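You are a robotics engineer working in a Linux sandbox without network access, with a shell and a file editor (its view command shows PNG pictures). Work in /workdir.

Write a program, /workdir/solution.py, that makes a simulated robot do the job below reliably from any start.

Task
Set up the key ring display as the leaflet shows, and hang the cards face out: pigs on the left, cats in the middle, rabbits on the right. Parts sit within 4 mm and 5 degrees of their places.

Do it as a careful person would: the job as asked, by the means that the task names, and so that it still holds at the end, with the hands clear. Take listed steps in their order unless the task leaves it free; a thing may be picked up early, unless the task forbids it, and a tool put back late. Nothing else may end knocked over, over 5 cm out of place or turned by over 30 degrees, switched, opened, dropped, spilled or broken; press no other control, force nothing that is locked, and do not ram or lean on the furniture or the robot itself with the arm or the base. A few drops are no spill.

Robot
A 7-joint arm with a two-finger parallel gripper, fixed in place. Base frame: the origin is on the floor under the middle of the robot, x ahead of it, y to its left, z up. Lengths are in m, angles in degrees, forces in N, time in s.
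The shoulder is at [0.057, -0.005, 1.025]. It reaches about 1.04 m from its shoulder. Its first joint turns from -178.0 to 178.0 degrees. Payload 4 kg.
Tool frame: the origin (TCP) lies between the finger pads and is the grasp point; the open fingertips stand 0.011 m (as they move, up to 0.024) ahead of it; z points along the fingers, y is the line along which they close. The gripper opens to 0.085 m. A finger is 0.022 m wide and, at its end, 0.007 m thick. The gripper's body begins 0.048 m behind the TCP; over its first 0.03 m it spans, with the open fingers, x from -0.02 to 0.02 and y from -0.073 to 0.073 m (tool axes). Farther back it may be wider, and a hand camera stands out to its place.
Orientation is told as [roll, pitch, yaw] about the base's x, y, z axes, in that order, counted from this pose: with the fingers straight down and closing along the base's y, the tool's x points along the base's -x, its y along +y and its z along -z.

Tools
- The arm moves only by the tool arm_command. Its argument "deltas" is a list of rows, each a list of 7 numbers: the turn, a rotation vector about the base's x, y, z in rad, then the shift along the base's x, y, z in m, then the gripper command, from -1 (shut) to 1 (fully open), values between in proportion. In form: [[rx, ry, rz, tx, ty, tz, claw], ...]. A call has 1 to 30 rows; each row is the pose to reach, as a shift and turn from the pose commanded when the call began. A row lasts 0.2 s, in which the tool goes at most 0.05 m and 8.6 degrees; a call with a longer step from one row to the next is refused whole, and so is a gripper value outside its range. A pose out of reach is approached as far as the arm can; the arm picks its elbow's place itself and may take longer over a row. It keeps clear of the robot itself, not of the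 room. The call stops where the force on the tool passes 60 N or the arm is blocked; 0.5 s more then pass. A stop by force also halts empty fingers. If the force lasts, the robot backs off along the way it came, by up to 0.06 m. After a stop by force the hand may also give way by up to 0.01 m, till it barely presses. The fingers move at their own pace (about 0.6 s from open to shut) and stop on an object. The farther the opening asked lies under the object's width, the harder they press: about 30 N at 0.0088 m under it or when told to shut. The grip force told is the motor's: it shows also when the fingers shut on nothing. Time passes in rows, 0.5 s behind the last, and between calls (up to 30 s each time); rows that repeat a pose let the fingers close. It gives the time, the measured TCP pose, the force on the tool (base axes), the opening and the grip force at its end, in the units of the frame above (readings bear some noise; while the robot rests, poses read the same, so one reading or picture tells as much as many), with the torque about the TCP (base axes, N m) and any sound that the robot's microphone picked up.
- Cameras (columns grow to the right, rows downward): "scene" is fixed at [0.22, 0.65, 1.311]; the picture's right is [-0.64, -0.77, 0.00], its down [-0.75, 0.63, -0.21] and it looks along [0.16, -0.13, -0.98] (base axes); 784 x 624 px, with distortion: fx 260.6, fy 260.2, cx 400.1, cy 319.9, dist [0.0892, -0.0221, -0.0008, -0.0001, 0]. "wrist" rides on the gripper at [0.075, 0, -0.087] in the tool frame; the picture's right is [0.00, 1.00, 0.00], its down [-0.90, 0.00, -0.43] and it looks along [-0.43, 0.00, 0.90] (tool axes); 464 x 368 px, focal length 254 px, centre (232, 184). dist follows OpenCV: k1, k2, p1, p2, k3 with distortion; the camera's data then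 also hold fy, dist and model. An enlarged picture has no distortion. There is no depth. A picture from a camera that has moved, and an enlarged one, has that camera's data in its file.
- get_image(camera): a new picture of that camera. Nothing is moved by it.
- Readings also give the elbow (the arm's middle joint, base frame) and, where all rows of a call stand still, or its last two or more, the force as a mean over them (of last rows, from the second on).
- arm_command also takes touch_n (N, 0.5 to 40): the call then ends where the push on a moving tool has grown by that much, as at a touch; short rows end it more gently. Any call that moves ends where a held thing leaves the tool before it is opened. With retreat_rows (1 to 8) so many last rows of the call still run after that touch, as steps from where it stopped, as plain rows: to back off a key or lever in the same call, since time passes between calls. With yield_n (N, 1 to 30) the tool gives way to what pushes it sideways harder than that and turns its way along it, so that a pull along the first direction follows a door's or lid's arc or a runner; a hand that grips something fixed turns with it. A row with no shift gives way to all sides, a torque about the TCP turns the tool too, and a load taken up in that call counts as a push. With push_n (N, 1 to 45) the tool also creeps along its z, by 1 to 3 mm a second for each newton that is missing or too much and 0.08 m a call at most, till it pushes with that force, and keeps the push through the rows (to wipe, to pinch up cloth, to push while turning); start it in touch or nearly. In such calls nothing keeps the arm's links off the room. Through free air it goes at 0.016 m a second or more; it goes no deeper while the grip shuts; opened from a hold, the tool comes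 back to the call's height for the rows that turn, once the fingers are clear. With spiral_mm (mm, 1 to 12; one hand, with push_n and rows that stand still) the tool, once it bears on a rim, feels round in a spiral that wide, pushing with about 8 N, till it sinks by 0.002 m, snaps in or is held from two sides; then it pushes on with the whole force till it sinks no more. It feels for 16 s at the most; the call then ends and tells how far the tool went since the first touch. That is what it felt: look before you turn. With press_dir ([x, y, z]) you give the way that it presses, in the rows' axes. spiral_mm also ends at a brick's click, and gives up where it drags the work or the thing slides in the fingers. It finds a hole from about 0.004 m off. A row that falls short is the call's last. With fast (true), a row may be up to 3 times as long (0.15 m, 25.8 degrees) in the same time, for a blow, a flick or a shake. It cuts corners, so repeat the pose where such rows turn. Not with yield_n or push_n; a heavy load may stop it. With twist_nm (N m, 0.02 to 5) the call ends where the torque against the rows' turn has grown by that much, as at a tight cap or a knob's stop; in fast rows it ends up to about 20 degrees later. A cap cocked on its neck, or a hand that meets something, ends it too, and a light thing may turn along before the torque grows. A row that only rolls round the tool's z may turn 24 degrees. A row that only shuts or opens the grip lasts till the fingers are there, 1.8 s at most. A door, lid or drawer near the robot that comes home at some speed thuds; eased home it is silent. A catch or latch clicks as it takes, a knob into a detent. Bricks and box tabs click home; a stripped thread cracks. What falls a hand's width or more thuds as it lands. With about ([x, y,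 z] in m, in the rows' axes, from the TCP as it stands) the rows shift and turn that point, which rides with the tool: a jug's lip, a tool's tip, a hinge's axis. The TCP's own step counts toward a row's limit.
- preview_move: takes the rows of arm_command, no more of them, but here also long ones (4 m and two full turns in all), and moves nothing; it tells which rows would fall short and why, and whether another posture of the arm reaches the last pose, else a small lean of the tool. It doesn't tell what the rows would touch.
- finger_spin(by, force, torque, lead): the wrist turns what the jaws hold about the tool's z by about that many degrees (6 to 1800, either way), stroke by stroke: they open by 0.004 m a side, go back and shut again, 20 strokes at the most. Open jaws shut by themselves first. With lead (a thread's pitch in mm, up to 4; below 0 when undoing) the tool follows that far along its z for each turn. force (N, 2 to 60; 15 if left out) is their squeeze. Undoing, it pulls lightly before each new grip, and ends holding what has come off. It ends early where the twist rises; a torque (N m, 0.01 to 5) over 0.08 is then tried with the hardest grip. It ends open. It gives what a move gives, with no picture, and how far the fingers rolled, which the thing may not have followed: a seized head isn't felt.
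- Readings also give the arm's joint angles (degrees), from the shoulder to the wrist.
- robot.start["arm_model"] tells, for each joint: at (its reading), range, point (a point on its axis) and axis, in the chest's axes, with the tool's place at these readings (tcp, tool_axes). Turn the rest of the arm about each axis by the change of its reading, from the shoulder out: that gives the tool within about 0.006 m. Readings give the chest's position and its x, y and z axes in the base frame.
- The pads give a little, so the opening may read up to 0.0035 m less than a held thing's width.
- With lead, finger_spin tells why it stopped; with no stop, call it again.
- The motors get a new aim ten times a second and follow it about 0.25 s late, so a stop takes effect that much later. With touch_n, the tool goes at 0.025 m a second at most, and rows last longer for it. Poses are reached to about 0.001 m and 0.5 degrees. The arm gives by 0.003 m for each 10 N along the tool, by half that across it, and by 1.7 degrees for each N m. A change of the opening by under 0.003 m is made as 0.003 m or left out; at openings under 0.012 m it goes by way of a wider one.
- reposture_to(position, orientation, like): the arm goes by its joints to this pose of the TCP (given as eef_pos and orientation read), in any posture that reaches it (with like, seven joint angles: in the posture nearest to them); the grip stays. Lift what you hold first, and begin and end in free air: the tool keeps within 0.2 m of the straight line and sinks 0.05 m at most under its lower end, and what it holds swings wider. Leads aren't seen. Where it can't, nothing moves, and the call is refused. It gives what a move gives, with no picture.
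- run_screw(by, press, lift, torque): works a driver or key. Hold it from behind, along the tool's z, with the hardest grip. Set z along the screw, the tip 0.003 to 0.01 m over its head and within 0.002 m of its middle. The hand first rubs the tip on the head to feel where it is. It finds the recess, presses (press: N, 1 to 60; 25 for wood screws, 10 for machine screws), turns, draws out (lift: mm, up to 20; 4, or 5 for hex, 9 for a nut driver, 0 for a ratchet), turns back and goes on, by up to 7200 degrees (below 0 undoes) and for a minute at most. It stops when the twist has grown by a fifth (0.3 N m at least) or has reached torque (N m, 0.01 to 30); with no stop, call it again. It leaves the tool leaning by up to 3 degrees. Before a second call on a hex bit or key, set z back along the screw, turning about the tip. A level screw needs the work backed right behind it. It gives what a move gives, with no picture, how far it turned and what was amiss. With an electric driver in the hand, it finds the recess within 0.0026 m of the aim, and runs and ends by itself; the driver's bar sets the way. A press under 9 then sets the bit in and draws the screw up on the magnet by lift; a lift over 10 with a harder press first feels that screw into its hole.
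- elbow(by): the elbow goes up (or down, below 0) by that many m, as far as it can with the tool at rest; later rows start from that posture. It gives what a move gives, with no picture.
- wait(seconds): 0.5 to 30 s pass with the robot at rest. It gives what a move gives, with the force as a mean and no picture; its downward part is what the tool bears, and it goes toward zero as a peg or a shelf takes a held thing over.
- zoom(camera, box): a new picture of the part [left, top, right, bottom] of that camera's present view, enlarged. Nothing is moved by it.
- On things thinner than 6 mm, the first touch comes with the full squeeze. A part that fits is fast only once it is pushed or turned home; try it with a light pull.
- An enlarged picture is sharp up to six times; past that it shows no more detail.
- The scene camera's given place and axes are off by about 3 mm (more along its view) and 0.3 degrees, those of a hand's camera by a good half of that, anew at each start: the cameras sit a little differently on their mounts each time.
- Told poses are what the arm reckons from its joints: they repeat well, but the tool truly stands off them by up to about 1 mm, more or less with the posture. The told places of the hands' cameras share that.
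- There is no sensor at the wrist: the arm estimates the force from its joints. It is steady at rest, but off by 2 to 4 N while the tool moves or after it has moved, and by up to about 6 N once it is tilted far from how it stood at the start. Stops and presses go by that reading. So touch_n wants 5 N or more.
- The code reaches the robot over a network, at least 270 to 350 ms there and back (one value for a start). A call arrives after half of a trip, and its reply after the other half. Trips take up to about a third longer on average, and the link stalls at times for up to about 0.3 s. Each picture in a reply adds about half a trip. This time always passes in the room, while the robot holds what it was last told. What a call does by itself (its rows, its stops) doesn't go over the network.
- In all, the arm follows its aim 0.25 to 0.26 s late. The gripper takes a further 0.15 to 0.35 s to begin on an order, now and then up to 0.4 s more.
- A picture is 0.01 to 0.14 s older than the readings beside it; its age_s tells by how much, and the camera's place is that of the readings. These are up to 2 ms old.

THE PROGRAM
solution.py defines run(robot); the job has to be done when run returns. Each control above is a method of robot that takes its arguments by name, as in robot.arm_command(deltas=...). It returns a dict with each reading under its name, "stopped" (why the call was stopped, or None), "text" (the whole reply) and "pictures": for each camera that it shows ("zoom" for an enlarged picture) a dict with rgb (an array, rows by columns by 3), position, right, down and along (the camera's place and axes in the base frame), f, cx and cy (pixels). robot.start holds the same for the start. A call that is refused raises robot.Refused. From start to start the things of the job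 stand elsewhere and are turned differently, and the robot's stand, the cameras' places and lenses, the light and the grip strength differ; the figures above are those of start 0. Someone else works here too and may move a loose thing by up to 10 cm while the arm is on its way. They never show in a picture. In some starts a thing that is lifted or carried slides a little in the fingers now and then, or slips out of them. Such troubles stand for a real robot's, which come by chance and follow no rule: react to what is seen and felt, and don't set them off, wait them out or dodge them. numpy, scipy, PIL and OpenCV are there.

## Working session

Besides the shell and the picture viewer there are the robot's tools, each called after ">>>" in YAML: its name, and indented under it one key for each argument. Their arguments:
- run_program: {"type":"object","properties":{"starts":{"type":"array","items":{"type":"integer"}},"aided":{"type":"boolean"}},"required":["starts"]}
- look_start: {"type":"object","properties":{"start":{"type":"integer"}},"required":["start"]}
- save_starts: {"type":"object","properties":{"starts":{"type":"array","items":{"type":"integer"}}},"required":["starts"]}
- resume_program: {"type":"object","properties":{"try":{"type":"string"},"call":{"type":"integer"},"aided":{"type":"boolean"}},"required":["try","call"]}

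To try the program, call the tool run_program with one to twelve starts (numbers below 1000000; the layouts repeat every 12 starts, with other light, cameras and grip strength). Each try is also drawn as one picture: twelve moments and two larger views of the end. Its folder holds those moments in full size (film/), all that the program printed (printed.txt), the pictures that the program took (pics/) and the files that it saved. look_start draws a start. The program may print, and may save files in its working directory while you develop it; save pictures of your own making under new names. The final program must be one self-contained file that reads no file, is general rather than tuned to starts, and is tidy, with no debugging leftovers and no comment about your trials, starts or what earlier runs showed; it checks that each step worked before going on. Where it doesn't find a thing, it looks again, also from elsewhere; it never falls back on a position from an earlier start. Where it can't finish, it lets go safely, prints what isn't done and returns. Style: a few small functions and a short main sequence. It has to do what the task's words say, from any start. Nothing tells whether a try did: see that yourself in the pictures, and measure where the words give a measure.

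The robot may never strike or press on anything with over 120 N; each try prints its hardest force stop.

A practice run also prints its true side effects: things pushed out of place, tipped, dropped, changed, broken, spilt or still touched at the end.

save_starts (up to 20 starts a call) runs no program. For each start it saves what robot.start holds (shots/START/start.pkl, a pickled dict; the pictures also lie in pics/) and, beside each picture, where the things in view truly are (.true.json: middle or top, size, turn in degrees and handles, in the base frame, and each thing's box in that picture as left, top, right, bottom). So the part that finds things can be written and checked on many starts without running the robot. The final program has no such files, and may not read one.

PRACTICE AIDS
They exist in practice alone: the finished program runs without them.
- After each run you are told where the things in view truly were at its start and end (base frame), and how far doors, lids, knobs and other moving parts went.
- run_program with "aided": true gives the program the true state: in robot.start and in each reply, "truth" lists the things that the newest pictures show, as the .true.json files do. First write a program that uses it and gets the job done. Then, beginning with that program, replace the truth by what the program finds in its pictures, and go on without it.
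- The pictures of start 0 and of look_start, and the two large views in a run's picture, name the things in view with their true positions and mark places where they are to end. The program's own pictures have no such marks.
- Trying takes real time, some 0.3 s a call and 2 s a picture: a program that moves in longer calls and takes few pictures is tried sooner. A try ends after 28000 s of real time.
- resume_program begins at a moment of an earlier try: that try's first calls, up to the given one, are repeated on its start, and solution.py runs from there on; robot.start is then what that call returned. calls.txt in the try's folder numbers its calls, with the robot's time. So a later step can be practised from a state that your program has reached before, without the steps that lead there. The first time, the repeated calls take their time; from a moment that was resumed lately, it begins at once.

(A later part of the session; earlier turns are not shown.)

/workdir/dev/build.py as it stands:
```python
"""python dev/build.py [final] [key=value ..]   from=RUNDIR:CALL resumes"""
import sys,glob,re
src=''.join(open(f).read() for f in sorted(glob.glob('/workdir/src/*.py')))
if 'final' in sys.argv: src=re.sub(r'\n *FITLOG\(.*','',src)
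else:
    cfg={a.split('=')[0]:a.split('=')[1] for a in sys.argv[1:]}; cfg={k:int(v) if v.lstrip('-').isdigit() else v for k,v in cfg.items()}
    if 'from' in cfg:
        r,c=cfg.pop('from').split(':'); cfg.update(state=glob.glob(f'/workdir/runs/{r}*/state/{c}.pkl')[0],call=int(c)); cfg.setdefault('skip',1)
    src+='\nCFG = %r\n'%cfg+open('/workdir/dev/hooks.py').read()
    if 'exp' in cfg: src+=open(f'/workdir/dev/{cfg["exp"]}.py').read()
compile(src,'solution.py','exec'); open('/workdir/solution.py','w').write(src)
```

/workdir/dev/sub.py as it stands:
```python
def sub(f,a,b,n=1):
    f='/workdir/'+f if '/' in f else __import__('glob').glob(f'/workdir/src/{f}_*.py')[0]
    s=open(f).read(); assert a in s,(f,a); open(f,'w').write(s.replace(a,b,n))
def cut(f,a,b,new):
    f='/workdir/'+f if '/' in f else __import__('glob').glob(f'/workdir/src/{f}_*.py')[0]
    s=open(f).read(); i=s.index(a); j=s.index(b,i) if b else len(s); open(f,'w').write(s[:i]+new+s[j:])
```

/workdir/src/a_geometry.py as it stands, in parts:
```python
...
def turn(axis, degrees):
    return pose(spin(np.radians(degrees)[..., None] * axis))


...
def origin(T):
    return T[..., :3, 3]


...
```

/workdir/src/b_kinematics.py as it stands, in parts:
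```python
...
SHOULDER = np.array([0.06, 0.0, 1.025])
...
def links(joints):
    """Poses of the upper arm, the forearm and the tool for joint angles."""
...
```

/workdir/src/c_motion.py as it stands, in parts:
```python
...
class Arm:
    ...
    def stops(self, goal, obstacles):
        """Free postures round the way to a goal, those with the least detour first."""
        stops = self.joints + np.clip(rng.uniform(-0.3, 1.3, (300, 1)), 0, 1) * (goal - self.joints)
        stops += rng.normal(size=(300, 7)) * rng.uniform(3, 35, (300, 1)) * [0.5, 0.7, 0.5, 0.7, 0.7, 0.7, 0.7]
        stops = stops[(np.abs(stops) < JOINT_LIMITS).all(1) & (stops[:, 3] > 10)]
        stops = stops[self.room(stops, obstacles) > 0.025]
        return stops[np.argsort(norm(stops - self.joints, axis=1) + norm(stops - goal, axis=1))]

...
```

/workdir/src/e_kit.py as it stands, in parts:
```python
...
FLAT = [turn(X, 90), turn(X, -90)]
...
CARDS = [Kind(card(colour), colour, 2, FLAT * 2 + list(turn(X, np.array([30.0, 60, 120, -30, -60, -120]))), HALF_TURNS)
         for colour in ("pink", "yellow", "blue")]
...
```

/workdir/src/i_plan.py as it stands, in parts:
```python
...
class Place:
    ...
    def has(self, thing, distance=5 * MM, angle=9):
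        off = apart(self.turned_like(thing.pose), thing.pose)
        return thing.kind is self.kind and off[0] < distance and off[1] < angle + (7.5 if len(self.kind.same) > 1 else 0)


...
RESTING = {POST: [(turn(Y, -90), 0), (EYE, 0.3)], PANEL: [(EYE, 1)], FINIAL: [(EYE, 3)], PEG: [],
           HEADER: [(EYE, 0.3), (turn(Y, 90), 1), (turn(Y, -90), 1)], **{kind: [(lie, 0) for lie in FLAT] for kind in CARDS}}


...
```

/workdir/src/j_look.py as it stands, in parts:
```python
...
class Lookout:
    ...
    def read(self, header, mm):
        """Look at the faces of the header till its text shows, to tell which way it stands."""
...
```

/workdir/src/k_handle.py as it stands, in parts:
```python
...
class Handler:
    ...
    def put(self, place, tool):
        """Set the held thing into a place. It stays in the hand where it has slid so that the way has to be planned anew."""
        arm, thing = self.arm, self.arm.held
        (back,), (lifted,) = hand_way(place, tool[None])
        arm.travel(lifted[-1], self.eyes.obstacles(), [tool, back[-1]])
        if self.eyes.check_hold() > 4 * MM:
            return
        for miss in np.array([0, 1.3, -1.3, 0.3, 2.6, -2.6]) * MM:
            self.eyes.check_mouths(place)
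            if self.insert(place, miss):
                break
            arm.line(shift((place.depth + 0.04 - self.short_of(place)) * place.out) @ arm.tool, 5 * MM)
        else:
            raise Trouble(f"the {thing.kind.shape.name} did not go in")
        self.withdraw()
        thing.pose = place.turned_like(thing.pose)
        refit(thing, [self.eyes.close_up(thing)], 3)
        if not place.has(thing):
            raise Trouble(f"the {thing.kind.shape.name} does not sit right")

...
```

View /workdir/runs/030_start5/film.png

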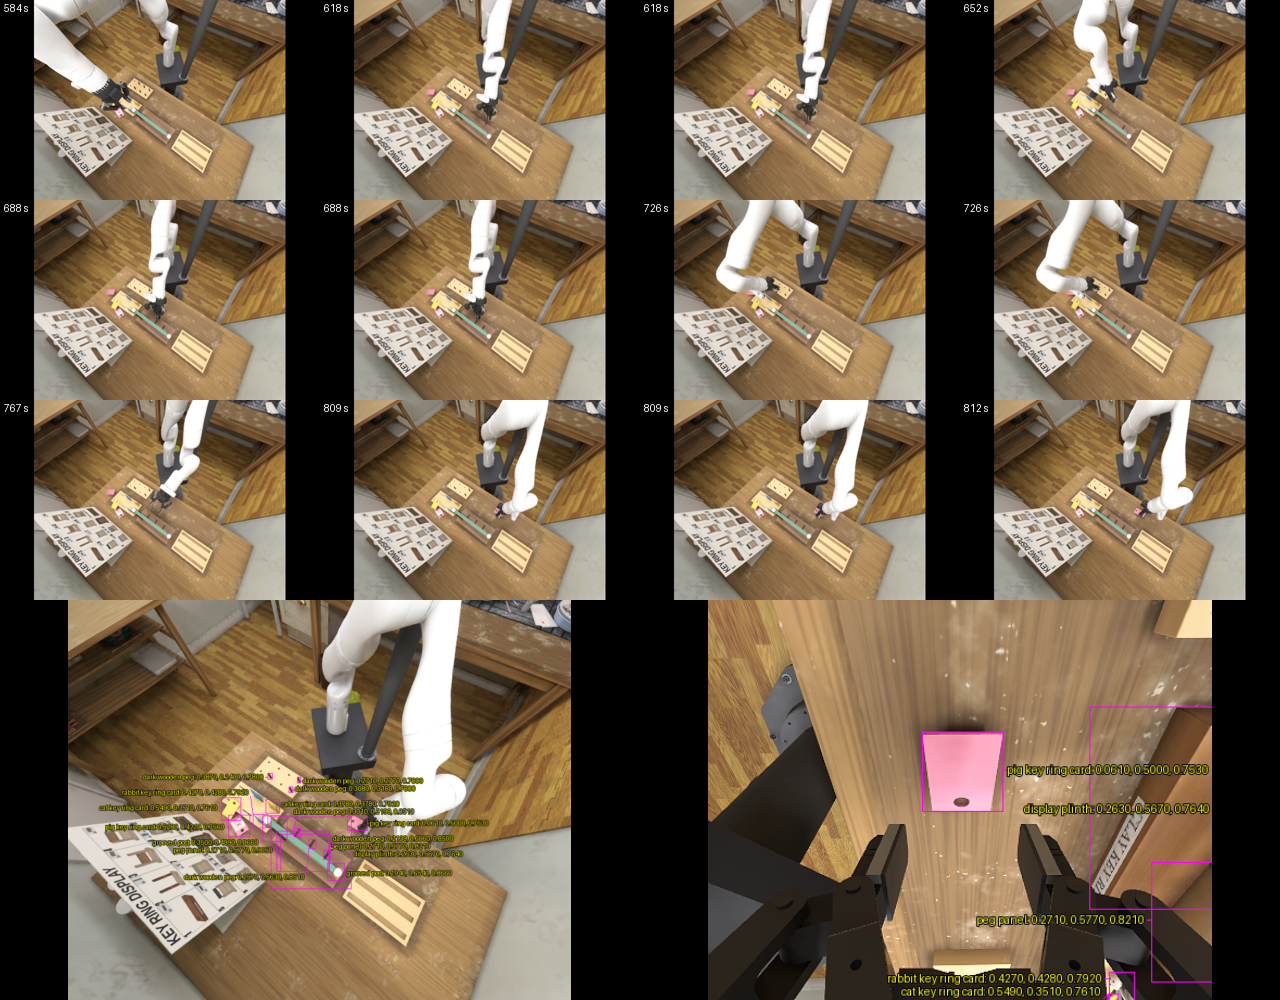

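```bash
cd /workdir; export OMP_NUM_THREADS=1 OPENBLAS_NUM_THREADS=1; cat > tmp/e.py <<'E'
exec(open('/workdir/dev/sub.py').read())
sub('c','''        return stops[np.argsort(norm(stops - self.joints, axis=1) + norm(stops - goal, axis=1))]''','''        low = np.maximum(SHOULDER[2] - origin(links(stops)[2])[:, 2], 0)
        return stops[np.argsort(norm(stops - self.joints, axis=1) + norm(stops - goal, axis=1) + 300 * low)]''')
sub('i','''**{kind: [(lie, 0) for lie in FLAT] for kind in CARDS}}''','''
           **{kind: [(turn(X, 104), 0.5), (turn(X, -90), 0)] for kind in CARDS}}''')
sub('i','''(turn(Y, -90), 1)], \n''','''(turn(Y, -90), 1)],\n''')
sub('k','''        if not place.has(thing):''','''        if place.mouths and not place.has(thing):''')
E
python tmp/e.py; cat src/f_vision.py; cat src/h_camera.py
```

```text
# ---------------------------------------------------------------- seeing

# Ranges of hue (degrees), saturation and lightness, on log scales in which the bench top is the reference.
ANY = (-999, 999)
COLOURS = {
    "pink": [(-18, 45), (0.17, 2), ANY], "yellow": [(-110, -68), (0.42, 3), (-1.2, 2)],
    "blue": [(115, 170), (0.17, 2), ANY], "green": [(-185, -135), (0.15, 2), ANY],
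    "white": [ANY, (-1, 0.15), (-0.25, 2)], "grey": [ANY, (-1, 0.24), (-1.2, 2)], "dark": [ANY, ANY, (-5, -0.45)],
    "red wood": [(-50.5, -25), (0.17, 0.7), ANY], "dark wood": [(-57, -10), (0.35, 2), (-5, -0.3)],
    "pale wood": [(-100, -56), (0.14, 0.55), (-0.6, 2)], "bright wood": [(-100, -56), (0.14, 0.45), (0.24, 2)]}
SOFTNESS = (3, 0.04, 0.1)
WHITE_FROM_BENCH = np.array([-0.19, 0.28, 0], np.float32)


def tones(rgb):
    """Red and blue against green, and lightness, on log scales."""
    logs = np.log(cv2.GaussianBlur(np.float32(rgb), (0, 0), 0.8) + 6)
    return cv2.transform(logs, np.float32([[1, -1, 0], [0, -1, 1], [0.5, 0.5, 0]]))


class View:
    """A picture without distortion, its camera, what is known to stand in it, and maps of its edges and colours."""

    def __init__(self, rgb, camera, f, centre, white, hand=NO_BOXES):
        self.rgb, self.camera, self.f, self.centre = cv2.GaussianBlur(np.float32(rgb), (0, 0), 0.7), camera, f, centre
        self.eye, self.size = origin(camera), np.array(rgb.shape[1::-1])
        red, blue, light = cv2.split(tones(rgb) - white)
        self.features, self.maps = (np.degrees(np.arctan2(blue, red)), np.hypot(red, blue), light), {}
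        self.depth = np.pad(np.full(self.size[::-1] - 8, np.inf, np.float32), 4)
        self.screen(hand, afresh=False)
        self.past_hand = self.depth.copy()

    def pixels(self, points):
        local = (points - self.eye) @ self.camera[:3, :3]
        return local[..., :2] / np.maximum(local[..., 2:], 0.02) * self.f + self.centre

    def rays(self, pixels):
        return np.append((pixels - self.centre) / self.f, np.ones((len(pixels), 1)), 1) @ self.camera[:3, :3].T

    def screen(self, boxes, afresh=True):
        """Take what lies behind these boxes as out of sight."""
        if afresh:
            self.depth = self.past_hand.copy()
        for body, corners in zip(boxes, self.pixels(apply(boxes, CORNERS))):
            (left, top), (right, bottom) = np.clip([corners.min(0), corners.max(0) + 1], 0, self.size).astype(int)
            part = self.depth[top:bottom, left:right]
            rays = self.rays(np.mgrid[top:bottom, left:right][::-1].reshape(2, -1).T)
            np.minimum(part, entering(self.eye, rays, body[None]).reshape(part.shape) + 2 * MM, part)

    def spend(self, colour, boxes):
        """Take this colour within the outlines of these boxes as accounted for."""
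        spent = np.zeros(self.depth.shape, np.uint8)
        for corners in self.pixels(apply(boxes, CORNERS)):
            cv2.fillConvexPoly(spent, cv2.convexHull(np.int32(corners.round())), 1)
        self.map(colour)[cv2.dilate(spent, np.ones((5, 5))) > 0] = -0.2
        self.maps = {key: found for key, found in self.maps.items() if key[0] != colour or not key[1]}

    def edge_map(self):
        """Edge strength from 0 to 1, as a complex number at twice the angle across the edge."""
        light = cv2.blur(self.rgb.mean(2), (7, 7))[..., None] + 40
        gx, gy = (cv2.Sobel(self.rgb, -1, *order, scale=0.125) / light for order in ((1, 0), (0, 1)))
        doubled = ((gx + 1j * gy) ** 2).sum(2)
        return doubled / (np.abs(doubled) + 0.05 ** 2)

    def colour_map(self, colour):
        """From 1, where the colour is, down to -0.6."""
        inside = [np.minimum(feature - low, high - feature) / soft
                  for feature, (low, high), soft in zip(self.features, COLOURS[colour], SOFTNESS)]
        return np.clip(np.min(inside, 0), -0.6, 1)

    def map(self, name, blur=0):
        if (name, blur) not in self.maps and blur:
            sharp = self.map(name)
            planes = sharp.view(np.float32).reshape(*sharp.shape, -1)
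            self.maps[name, blur] = cv2.GaussianBlur(planes, (0, 0), blur).view(sharp.dtype).reshape(sharp.shape)
        elif (name, blur) not in self.maps:
            self.maps[name, blur] = self.edge_map() if name == "edges" else self.colour_map(name)
        return self.maps[name, blur]

    def project(self, poses, points):
        """For the same points at many poses: pixels as complex numbers, their indices, and which are in sight."""
        cameras = np.float32((inv(self.camera) @ poses)[:, :3].transpose(1, 0, 2).reshape(-1, 4))
        x, y, z = (cameras @ np.float32(np.append(points, np.ones((len(points), 1)), 1).T)).reshape(3, len(poses), -1)
        scale = np.float32(self.f) / np.maximum(z, 0.02)
        u, v = x * scale + np.float32(self.centre[0]), y * scale + np.float32(self.centre[1])
        column, row = (np.clip(w + 0.5, 0, int(size) - 1).astype(np.intp) for w, size in zip((u, v), self.size))
        index = row * self.size[0] + column
        return u + 1j * v, index, (z > 0) & (z < self.depth.take(index))

    def sees(self, shape, T, points):
        """Which of these points of a shape at T are in sight."""
        return self.project(T[None], points)[2][0] & ~hidden(self.eye, apply(T, points), T @ shape.screens)


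def showing(shape, eyes):
    """Which edges face each of these eyes, which are given in the shape's own axes."""
    left, right = (eyes @ shape.edges[:, k].T > (shape.edges[:, 0] * shape.edges[:, k]).sum(1) for k in (2, 3))
    return np.where(shape.rounded, left != right, left | right)


def match(shape, poses, views, vague):
    """How well colours and edges of the shape agree with the views at each pose, for poses vague by so many m."""
    score = np.zeros(len(poses))
    area, radius = norm(shape.spots[:, 1], axis=1).sum(), norm(shape.edges[:, 0], axis=1).max()
    outline = norm(shape.edges[:, 1], axis=1) @ np.where(shape.rounded, 0.12, 1)
    for view in views:
        local = apply(inv(view.camera), origin(poses))
        bounds = np.stack([-view.centre, view.size - view.centre]) / view.f * local[:, None, 2:]
        near = (np.abs(local[:, :2] - bounds.mean(1)) < np.ptp(bounds, axis=1) / 2 + 1.3 * radius).all(1)
        if not near.any():
            continue
        T = poses[near]
        eyes = ((view.eye - origin(T))[:, None] @ T[:, :3, :3])[:, 0]
        distance = norm(eyes, axis=1)
        blur = 2 ** int(np.clip(np.round(np.log2(vague * view.f / np.median(distance))), 0, 4))
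        _, index, seen = view.project(T, shape.spots[:, 0])
        seen = seen * np.maximum(eyes @ shape.spots[:, 1].T - (shape.spots[:, 0] * shape.spots[:, 1]).sum(1), 0)
        for colour in sorted(set(shape.colours)):
            these = shape.colours == colour
            found = (view.map(colour.lstrip("-"), blur // 2).take(index[:, these]) * seen[:, these]).sum(1)
            score[near] += found / distance / area * (-3 if colour[0] == "-" else 3)
        shown = showing(shape, eyes)
        rows = np.flatnonzero(shown.any(0))
        middles, index, seen = view.project(T, shape.edges[rows, 0])
        along = view.project(T, shape.edges[rows, 0] + shape.edges[rows, 1] / 10)[0] - middles
        found = -(view.map("edges", blur).take(index) * along.conj() ** 2).real / (np.abs(along) + 1e-6)
        score[near] += (found * (seen & shown[:, rows])).sum(1) * distance / view.f * 25 * blur ** 0.6 / outline
    return score


def climb(shape, starts, views, spread, axes=np.eye(3), rounds=8, crowd=56):
    """From each start, the best matching pose within about spread (a step), by the cross-entropy method."""
    best, root = np.zeros((len(starts), 1, 6)), np.tile(np.eye(6), (len(starts), 1, 1))
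    middle = best
    for vague in np.geomspace(max(spread[3:].max() / 2, 0.7 * MM), 0.5 * MM, rounds):
        steps = np.concatenate([best, middle + rng.normal(size=(len(starts), crowd, 6)) @ root], 1)
        poses = nudged(starts[:, None], steps * spread, axes)
        score = match(shape, poses.reshape(-1, 4, 4), views, vague).reshape(len(starts), -1) - 0.004 * (steps ** 2).sum(2)
        elite = np.take_along_axis(steps, np.argsort(-score)[:, :crowd // 7, None], 1)
        away, best, middle = elite - middle, elite[:, :1], elite.mean(1, keepdims=True)
        scatter = 0.75 * np.swapaxes(away, 1, 2) @ away / away.shape[1] + 0.2 * np.swapaxes(root, 1, 2) @ root
        root = np.swapaxes(np.linalg.cholesky(scatter), 1, 2)
    return nudged(starts, best[:, 0] * spread, axes), score.max(1)


def edge_misses(shape, T, view, reach):
    """For the edges in sight: middles, directions across them in the picture, how far off the picture's nearest
    edge within reach (m) is, in pixels and in reaches, how strong that edge is, and their lengths in pixels."""
    shown = showing(shape, apply(inv(T), view.eye[None]))[0] & view.sees(shape, T, shape.edges[:, 0])
    middles, extents = apply(T, shape.edges[shown, 0]), shape.edges[shown, 1] @ T[:3, :3].T
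    pixels = view.pixels(middles)
    along = (view.pixels(middles + extents / 10) - pixels) * 10
    across, reach = unit(along[:, ::-1] * [1, -1]), max(reach * view.f / norm(view.eye - origin(T)), 1.2)
    if not shown.any():
        return middles, across, *np.zeros((4, 0))
    offsets = np.arange(-np.ceil(1.5 * reach) - 1, np.ceil(1.5 * reach) + 1.1, 0.5)
    grid = np.float32(pixels[:, None] + across[:, None] * offsets[:, None])
    profile = sum(cv2.remap(view.rgb, grid + np.float32(k * unit(along)[:, None]), None, cv2.INTER_LINEAR,
                            borderMode=cv2.BORDER_REPLICATE) for k in (-1.5, 0, 1.5)) / 3
    slope = norm(profile[:, 2:] - profile[:, :-2], axis=2)
    strength = 1 - 1 / (1 + (slope / (profile[:, 1:-1].mean(2) + 40) / 0.03) ** 2)
    before, here, after = slope[:, :-2], slope[:, 1:-1], slope[:, 2:]
    peaks = (here >= before) * (here > after) * strength[:, 1:-1]
    pick = np.arange(len(peaks)), (peaks * here ** 0.5 * np.exp(-(offsets[2:-2] / reach) ** 2)).argmax(1)
    fine = 0.25 * (after - before)[pick] / np.maximum((2 * here - before - after)[pick], 1e-6)
    off = offsets[2:-2][pick[1]] + np.clip(fine, -0.5, 0.5)
    return middles, across, off, off / reach, peaks[pick], norm(along, axis=1)


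def refine(shape, T, prior, views, spread, axes=np.eye(3)):
    """T moved onto the edges in the views, and held near prior as far as spread says. Each 10 mm of edge is
    trusted to half a pixel and 0.12 mm."""
    for reach in np.array([1.5, 1, 0.7, 0.5, 0.4, 0.4]) * MM:
        from_prior = (step_between(prior, T).reshape(2, 3) @ axes).ravel()
        rows, misses = [np.diag(1 / spread)], [-from_prior / spread]
        for view in views:
            middles, across, off, share, strength, length = edge_misses(shape, T, view, reach)
            moved = apply(nudged(T, np.eye(6) * 1e-5, axes) @ inv(T), middles)
            slopes = ((view.pixels(moved) - view.pixels(middles)) * across).sum(2).T / 1e-5
            per_mm = view.f * MM / norm(middles - view.eye, axis=1)
            weight = np.sqrt(strength * length / per_mm / 10 / (1 + (share / 0.4) ** 2)) / np.hypot(0.5, 0.12 * per_mm)
            rows.append(slopes * weight[:, None])
            misses.append(off * weight)
        T = nudged(T, np.linalg.lstsq(np.concatenate(rows), np.concatenate(misses), rcond=None)[0], axes)
    return T


def agreement(kind, T, views):
    """The shares of the edges and of the colour in sight that the views bear out, and how much is in sight."""
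    shape, edges, colours = kind.shape, np.array([0, 1e-6]), np.array([0, 1e-10])
    middles, areas = np.swapaxes(shape.spots[shape.colours == kind.colour], 0, 1)
    for view in views:
        _, _, _, share, strength, length = edge_misses(shape, T, view, 0.6 * MM)
        edges += length @ (strength * np.exp(-share ** 2)), length.sum()
        seen = np.maximum((unit(apply(inv(T), view.eye[None]) - middles) * areas).sum(1), 0) * view.sees(shape, T, middles)
        colours += seen @ (view.map(kind.colour).take(view.project(T[None], middles)[1][0]) > 0), seen.sum()
    return np.array([edges[0] / edges[1], colours[0] / colours[1], colours[1] / norm(areas, axis=1).sum()])


def leeway(tilt, yaw, across, up):
    """A spread: degrees about the level axes and the upright one, mm along them."""
    return np.concatenate([np.radians([tilt, tilt, yaw]), np.array([across, across, up]) * MM])


def slack(kind, mm):
    """The spread within which no corner of a thing on the bench moves by much more than so many mm."""
    angle = np.degrees(mm * MM / norm(kind.shape.edges[:, 0], axis=1).max())
    return leeway(angle, 1.5 * angle, mm, mm / 2)


def best_fit(kind, starts, views, spread, axes=np.eye(3)):
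    """The pose near one of the starts that matches the views best, and how far they bear it out."""
    starts = np.reshape(starts, (-1, 4, 4))
    found, score = climb(kind.shape, starts, views, spread, axes)
    found = np.array([refine(kind.shape, found[k], starts[k], views, spread, axes) for k in np.argsort(-score)[:4]])
    best = found[match(kind.shape, found, views, 0.5 * MM).argmax()]
    shares = agreement(kind, best, views)
    FITLOG(kind, starts[0], best, views, shares, (shares > kind.least).all(), axes)
    return best, shares


def fit(kind, starts, views, spread):
    """The best fit, or None if the views don't show such a thing there."""
    best, shares = best_fit(kind, starts, views, spread)
    return best if (shares > kind.least).all() else None


def track(thing, views, spreads, axes=np.eye(3)):
    """Set a thing's pose by these views: within the first spread, unless a wider one matches clearly better.
    Gives how far its farthest corner has moved."""
    kind, before, fits = thing.kind, thing.corners, []
    for count, spread in zip((1, 4, 8), spreads):
        starts = nudged(thing.pose, rng.normal(size=(count, 6)) * (spread - spreads[0]) * 0.7, axes)
        found, (edges, colour, _) = best_fit(kind, starts, views, spread, axes)
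        if edges > min(kind.least[0], 0.42) and colour > kind.least[1] - 0.38:
            fits.append((edges - 0.12 * (count > 1), found))
            if edges > 0.78:
                break
    if not fits:
        raise Trouble(f"the {kind.shape.name} is not where it was thought to be")
    thing.pose = max(fits, key=lambda pair: pair[0])[1]
    return norm(thing.corners - before, axis=1).max()


def settled(kind, T):
    """T, set exactly upright or flat where a thing of this kind nearly is so."""
    axes = T[:3, 2:3].T if len(kind.same) > 1 else T[:3, :3].T
    up = max(np.concatenate([axes, -axes]), key=lambda axis: axis[2])
    return T if kind in CARDS or up[2] < 0.99 else nudged(T, np.append(np.cross(up, Z), np.zeros(3)))


def refit(thing, views, mm):
    """Track a thing that stands or lies within about so many mm of where it was."""
    wide, thing.pose = slack(thing.kind, mm), settled(thing.kind, thing.pose)
    steady = thing.kind not in CARDS and np.abs(thing.pose[2, :3]).max() > 0.9999
    return track(thing, views, [np.minimum(wide, leeway(0.3 if steady else 3, 90, 99, 0.7)), 2 * wide, 4 * wide])


# ---------------------------------------------------------------- the cameras

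def camera_of(picture):
    return facing(picture["along"], picture["right"], picture["position"])


def white_of(images):
    """The tones of white, from pictures that mostly show the wooden bench."""
    samples = np.concatenate([tones(rgb)[::4, ::4].reshape(-1, 3) for rgb in images])
    return np.median(samples, 0) + WHITE_FROM_BENCH


def view_of(picture, white, mount=EYE, hand=NO_BOXES):
    centre = np.array([picture["cx"], picture["cy"]]) - 0.5
    return View(picture["rgb"], camera_of(picture) @ mount, picture["f"], centre, white, hand)


def board_frame(picture):
    """The frame of the kit's board, from its three pale holders in a picture of the scene camera."""
    lens = np.array([[picture["f"], 0, picture["cx"]], [0, picture.get("fy", picture["f"]), picture["cy"]], [0, 0, 1]])
    rgb = cv2.undistort(picture["rgb"], lens, np.array(picture.get("dist", np.zeros(5))))
    middle = rgb[len(rgb) // 4:-len(rgb) // 4, rgb.shape[1] // 3:-rgb.shape[1] // 3]
    view = view_of(dict(picture, rgb=rgb), white_of([middle]))
    holders = Kind(joined(*[(kind.shape, T) for kind, T in PACKING.items()]), "bright wood", 1, [EYE],
                   least=(0.25, 0.25, 0.05))
    rays = patches(view, holders.colour, 15, lambda rays: rays[:, 2] < 0, 20000)
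    tops = view.eye + rays * ((BENCH_HEIGHT + 0.02 - view.eye[2]) / rays[:, 2:]) - 0.02 * Z
    poses = shift(tops) @ turn(Z, rng.uniform(0, 360, len(rays))) @ inv(rng.choice(list(PACKING.values()), len(rays)))
    away = origin(poses) - SHOULDER
    poses = poses[((unit(away) * poses[:, :3, 1]).sum(1) > 0.7) & (norm(away, axis=1) < 0.9)][:3000]
    if len(poses):
        poses = best_few(poses, match(holders.shape, poses, [view], 0.015), 8)
        found = fit(holders, poses, [view], leeway(0.1, 4, 20, 6))
        if found is not None:
            return level(found)
    raise Trouble("the kit is not to be seen")


def pads():
    """The grey strips on the sides of the open fingers, in the tool frame."""
    shape, tip = Shape("pads", 1.5), fingertip(OPEN) / MM - 3.3
    for s in (-1, 1):
        for y in (44 * s, 49.1 * s):
            shape.line([(11, y, tip - 32), (11, y, tip - 2)], X)
        shape.line([(11, 42.5 * s, tip), (11, 48.6 * s, tip)], X, weight=3)
        shape.face(np.array([11, 46.5 * s, tip - 16]) * MM, Y * 2 * MM, Z * 15 * MM, "grey")
    return Kind(shape, "grey", 1, [])


class HandCamera:
    """The wrist camera: its told place on the tool, the error of its mount, and its white."""

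    def __init__(self, arm):
        picture = arm.robot.start["pictures"]["wrist"]
        self.arm, self.lens, self.mount, self.white = arm, inv(arm.tool) @ camera_of(picture), EYE, None
        self.f, self.centre = picture["f"], np.array([picture["cx"], picture["cy"]])
        self.size = np.array(picture["rgb"].shape[1::-1])

    def pixels(self, tool, points):
        local = apply(inv(tool @ self.lens @ self.mount), points)
        return local[:, :2] / np.maximum(local[:, 2:], 0.01) * self.f + self.centre

    def zoom(self, corner, size):
        frame = [int(value) for value in (*corner, *(corner + size))]
        return self.arm.robot.zoom(camera="wrist", box=frame)["pictures"]["zoom"]

    def view(self, picture, hand):
        """The view of a picture, with these boxes in the tool frame in the way."""
        return view_of(picture, self.white, self.mount, camera_of(picture) @ inv(self.lens) @ hand)

    def close_up(self, points, screens):
        """An enlarged view of these points."""
        pixels = np.clip(self.pixels(self.arm.tool, points), 0, self.size)
        share = np.clip(((np.ptp(pixels, axis=0) + 24) / self.size).max(), 1 / 6, 1)
        size = np.round(self.size * share)
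        corner = np.clip((pixels.min(0) + pixels.max(0) - size) // 2, 0, self.size - size)
        view = self.view(self.zoom(corner, size), hand_screens(self.arm.width))
        view.screen(screens)
        return view

    def wide_picture(self):
        """The picture at twice its sharpness, put together from four enlarged ones."""
        (width, height), half = self.size, self.size // 2
        corners = [np.array([u, v]) for u in (0, half[0]) for v in (0, height // 3)]
        tiles = [self.zoom(corner, half) for corner in corners]
        total = np.zeros((height + height // 3 * 2, 2 * width, 4), np.float32)
        ramp = np.minimum(np.arange(height) + 1, height - np.arange(height))[:, None, None]
        for (u, v), tile in zip(corners, tiles):
            total[2 * v:2 * v + height, 2 * u:2 * u + width] += np.dstack([tile["rgb"], np.ones((height, width))]) * ramp
        return dict(tiles[0], rgb=total[..., :3] / total[..., 3:])

    def calibrate(self, white):
        """Note the white, and find the error of the mount from where the open fingers show."""
        tool, strips, size = self.arm.tool, pads(), self.size // 4
        middles = self.pixels(tool, apply(tool, np.array([[0.011, y, -0.008] for y in (-0.046, 0.046)])))
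        views = [view_of(self.zoom(middle - size / 2, size), white) for middle in middles.round()]
        found = fit(strips, [tool] * 4, views, leeway(0.01, 0.01, 3, 3))
        if found is None:
            raise Trouble("the fingers don't show in the hand's camera")
        self.white, self.mount = white, shift(-origin(inv(tool) @ found) @ self.lens[:3, :3])

    def aimed(self, target, way, distance, across):
        """The tool pose from which the camera looks along way at a target, with across to the picture's right."""
        return facing(way, across, target - distance * unit(way)) @ inv(self.lens)

    def sight(self, tool, points, areas, screens):
        """How well the camera would see a surface, given by points and normals times areas, from this tool pose."""
        eye, pixels = origin(tool @ self.lens), self.pixels(tool, points)
        seen = (np.abs(pixels - self.size / 2) < self.size / 2 - 8).all(1) & ~hidden(eye, points, screens)
        facing_eye = np.maximum((unit(eye - points) * areas).sum(1), 0) / norm(areas, axis=1).sum()
        return seen @ (facing_eye * np.minimum(0.2 / norm(eye - points, axis=1), 1) ** 0.5)
```

```bash
cd /workdir; sed -i "s/,call=int(c)); cfg.setdefault('skip',1)/); cfg.setdefault('call',int(c)); cfg.setdefault('skip',1)/" dev/build.py; tail -2 runs/030_start5/calls.txt; python dev/build.py from=030:434 call=433 troubles=0 last=13
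```

```text
432 811.4 s arm_command
433 811.7 s zoom
```

>>> resume_program:
  try: "030_start5"
  call: 433
  aided: true

```text
start 5: the program ran to its end; ended at 962 s after 80 calls; force stops 0; side effects: show pig1 is still touched; picture: runs/031_start5/film.png
truly, at the start (base frame, m): display plinth middle [0.286, 0.607, 0.764], turned -52.0 degrees; grooved post middle [-0.094, 0.618, 0.764], turned 43.0 degrees; grooved post middle [-0.048, 0.665, 0.764], turned 43.0 degrees; peg panel middle [0.081, 0.804, 0.797], turned -44.0 degrees; dark wooden peg middle [0.308, 0.316, 0.78], turned -44.0 degrees; pig key ring card middle [0.528, 0.421, 0.756], turned 28.0 degrees; dark wooden peg middle [0.348, 0.278, 0.78], turned -44.0 degrees; cat key ring card middle [0.549, 0.351, 0.761], turned -44.0 degrees; dark wooden peg middle [0.387, 0.24, 0.78], turned -44.0 degrees; rabbit key ring card middle [0.427, 0.428, 0.792], turned -44.0 degrees; peg panel middle [0.043, 0.765, 0.797], turned -44.0 degrees; dark wooden peg middle [0.27, 0.277, 0.78], turned -44.0 degrees; pig key ring card middle [0.596, 0.229, 0.744], turned 73.0 degrees; dark wooden peg middle [0.31, 0.239, 0.78], turned -44.0 degrees; cat key ring card middle [0.378, 0.378, 0.792], turned -44.0 degrees; dark wooden peg middle [0.35, 0.201, 0.78], turned -44.0 degrees
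truly, at the end (base frame, m): display plinth middle [0.263, 0.567, 0.764], turned -45.0 degrees; grooved post middle [0.35, 0.499, 0.866], turned 135.0 degrees; grooved post middle [0.194, 0.654, 0.866], turned -44.0 degrees; peg panel middle [0.271, 0.577, 0.905], turned -45.0 degrees; dark wooden peg middle [0.308, 0.316, 0.78], turned -44.0 degrees; pig key ring card middle [0.528, 0.421, 0.756], turned 28.0 degrees; dark wooden peg middle [0.301, 0.519, 0.851], turned -42.0 degrees; cat key ring card middle [0.55, 0.351, 0.761], turned -44.0 degrees; dark wooden peg middle [0.387, 0.24, 0.78], turned -44.0 degrees; rabbit key ring card middle [0.427, 0.428, 0.792], turned -44.0 degrees; peg panel middle [0.271, 0.577, 0.821], turned -45.0 degrees; dark wooden peg middle [0.271, 0.277, 0.78], turned -44.0 degrees; pig key ring card middle [0.49, 0.378, 0.845], turned 135.0 degrees; dark wooden peg middle [0.257, 0.563, 0.851], turned -44.0 degrees; cat key ring card middle [0.378, 0.378, 0.792], turned -44.0 degrees; dark wooden peg middle [0.213, 0.606, 0.85], turned -45.0 degrees
Trouble: the pink card did not go in
halt troubles
calls 513 real 105 troubles 1
```

```bash
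cd /workdir; cat runs/031_start5/log.txt | cut -c1-170
```

```text
433 0s carry_out step11 pink card
433 3s pick pink card[-98 -104 11] x[0 1 0] z[1 0 -0.2] grip46@[0 3 6] z[0 -0.7 -0.7] x[0 0.7 -0.7] 
439 10s fit#1 pink card [0.95 1] [0.2 -1.4 -0.5] [0.6 -1.4 -1.2] ERR [0.7 -1.3 -1.1]
442 11s fit#2 pink card [0.92 1] [0.1 0.3 0] [-0.4 0.4 -0.7] ERR [0.1 -1.2 -1.7]
445 14s grasp -> True w46.1 g15
447 16s fit#3 pink card [0.96 1] [0.2 0.1 0.6] [0.6 0 -0.3] ERR [0.6 -0.7 -1.6]
447 17s put slot pink card[294 111 43] x[-1 0 0] z[0 0 1] 
452 28s fit#4 pink card [0.91 1] [-0.1 0.1 -0.1] [1.4 -0.3 0.6] ERR [-1.5 0.7 -0.9]
456 33s fit#5 card block [0.71 0.75] [0 0.6 0.1] [0.8 1.9 0] 
456 34s fit#6 card block [0.85 0.71] [1.1 -0.2 1.1] [2.5 1.8 -1.1] 
458 35s fit#7 pink card [0.9 1] [0.3 0 0.3] [-0.2 -0.7 0] ERR [-1 1.2 -0.6]
460 38s arm_command 7 F [-0.8 -0.9 1.9] w46.1 STOP in row 7: the force on the tool chan 
461 39s arm_command 5 F [-0.1 -0.2 3.2] w46.1 STOP in row 5: the force on the tool chan 
461 39s insert 0.0 -> False left 14.0 
466 46s fit#8 card block [0.76 0.75] [0.1 -0.3 0] [-2.7 -0.7 0.5] 
466 46s fit#9 card block [0.79 0.75] [0.9 -0.6 -1.2] [-2.7 0.8 0.4] 
468 47s fit#10 pink card [0.9 1] [0 0.1 -0.4] [-0.2 0.3 0.3] ERR [-1.5 1.7 -0.7]
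470 50s arm_command 8 F [-0.3 0.1 1.2] w46.1 STOP in row 8: the force on the tool chan 
471 52s arm_command 5 F [-1.8 0.2 2.9] w46.1 STOP in row 5: the force on the tool chan 
471 52s insert 1.3 -> False left 13.0 
476 59s fit#11 card block [0.86 0.73] [0.1 0 0] [0.4 0.1 0.1] 
478 60s fit#12 pink card [0.93 1] [-0.4 0.1 -0.4] [-0.7 0.3 0.2] ERR [-1.7 2.7 -0.6]
480 63s arm_command 8 F [-0.6 0 2.1] w46.1 STOP in row 8: the force on the tool chan 
481 65s arm_command 5 F [-0.9 1 1.6] w46.1 STOP in row 5: the force on the tool chan 
481 65s insert -1.3 -> False left 13.4 
486 71s fit#13 card block [0.92 0.41] [-0.1 0.2 -0.3] [0.5 1 -0.1] 
488 73s fit#14 pink card [0.89 1] [0.3 0 0.3] [-0.1 0.4 0.4] ERR [-1.8 3.7 -0.6]
490 76s arm_command 9 F [-1.4 1.2 2.5] w46.1 STOP in row 9: the force on the tool chan 
491 78s arm_command 5 F [-0.5 0.3 2.3] w46.1 STOP in row 5: the force on the tool chan 
491 78s insert 0.3 -> False left 13.3 
496 84s fit#15 card block [0.82 0.73] [-0.1 -0.2 0.2] [-2 -0.6 0.6] 
498 85s fit#16 pink card [0.92 1] [0 0.1 0.4] [-0.8 -0.4 0] ERR [-1.3 3.5 0.2]
500 88s arm_command 8 F [-0.6 1.1 1.7] w46.1 STOP in row 8: the force on the tool chan 
501 90s arm_command 5 F [-1 1.1 1.3] w46.1 STOP in row 5: the force on the tool chan 
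501 90s insert 2.6 -> False left 12.9 
506 97s fit#17 card block [0.8 0.7] [-0.1 0 0] [1.1 -0.7 -0.1] 
508 98s fit#18 pink card [0.93 1] [-0.2 0 -0.3] [0 0.1 -0.1] ERR [-1.7 4.6 0.4]
510 101s arm_command 8 F [-0.3 -1 8.2] w46.1 
511 102s arm_command 2 F [-1 -0.6 0.4] w46.1 STOP in row 2: the force on the tool chan 
512 104s arm_command 4 F [0.8 -0.5 -0.5] w46.1 STOP in row 4: the force on the tool chan 
512 104s insert -2.6 -> False left 10.2 
513 105s TROUBLE Trouble('the pink card did not go in') ['carry_out', 'bring', 'put']
513 105s END t 961.5
```

```bash
cd /workdir; python dev/fm.py 031 x1 4 6 7 9 13 14 16 18; cat dev/fm.py
```

```text
"""python dev/fm.py RUN n n n .. -> tmp/a.png montage of fit overlays"""
import sys,glob,cv2,numpy as np
d=glob.glob(f'/workdir/runs/{sys.argv[1]}*')[0]; I=[]
k=float(sys.argv[2][1:]) if sys.argv[2][0]=='x' else 0.75
for n in sys.argv[2:]:
    if n[0]=='x': continue
    im=cv2.imread(f'{d}/fits/{n}.jpg')
    for u in range(0,im.shape[1],464):
        t=cv2.resize(im[:,u:u+464],None,fx=k,fy=k,interpolation=cv2.INTER_AREA); cv2.putText(t,n,(3,14),0,0.5,(0,0,255),2); I.append(t)
c=min(len(I),int(1400//I[0].shape[1])); r=-(-len(I)//c); c=-(-len(I)//r)
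while len(I)%c: I.append(np.zeros_like(I[0]))
cv2.imwrite('/workdir/tmp/a.png',np.vstack([np.hstack(I[i:i+c]) for i in range(0,len(I),c)]))
```

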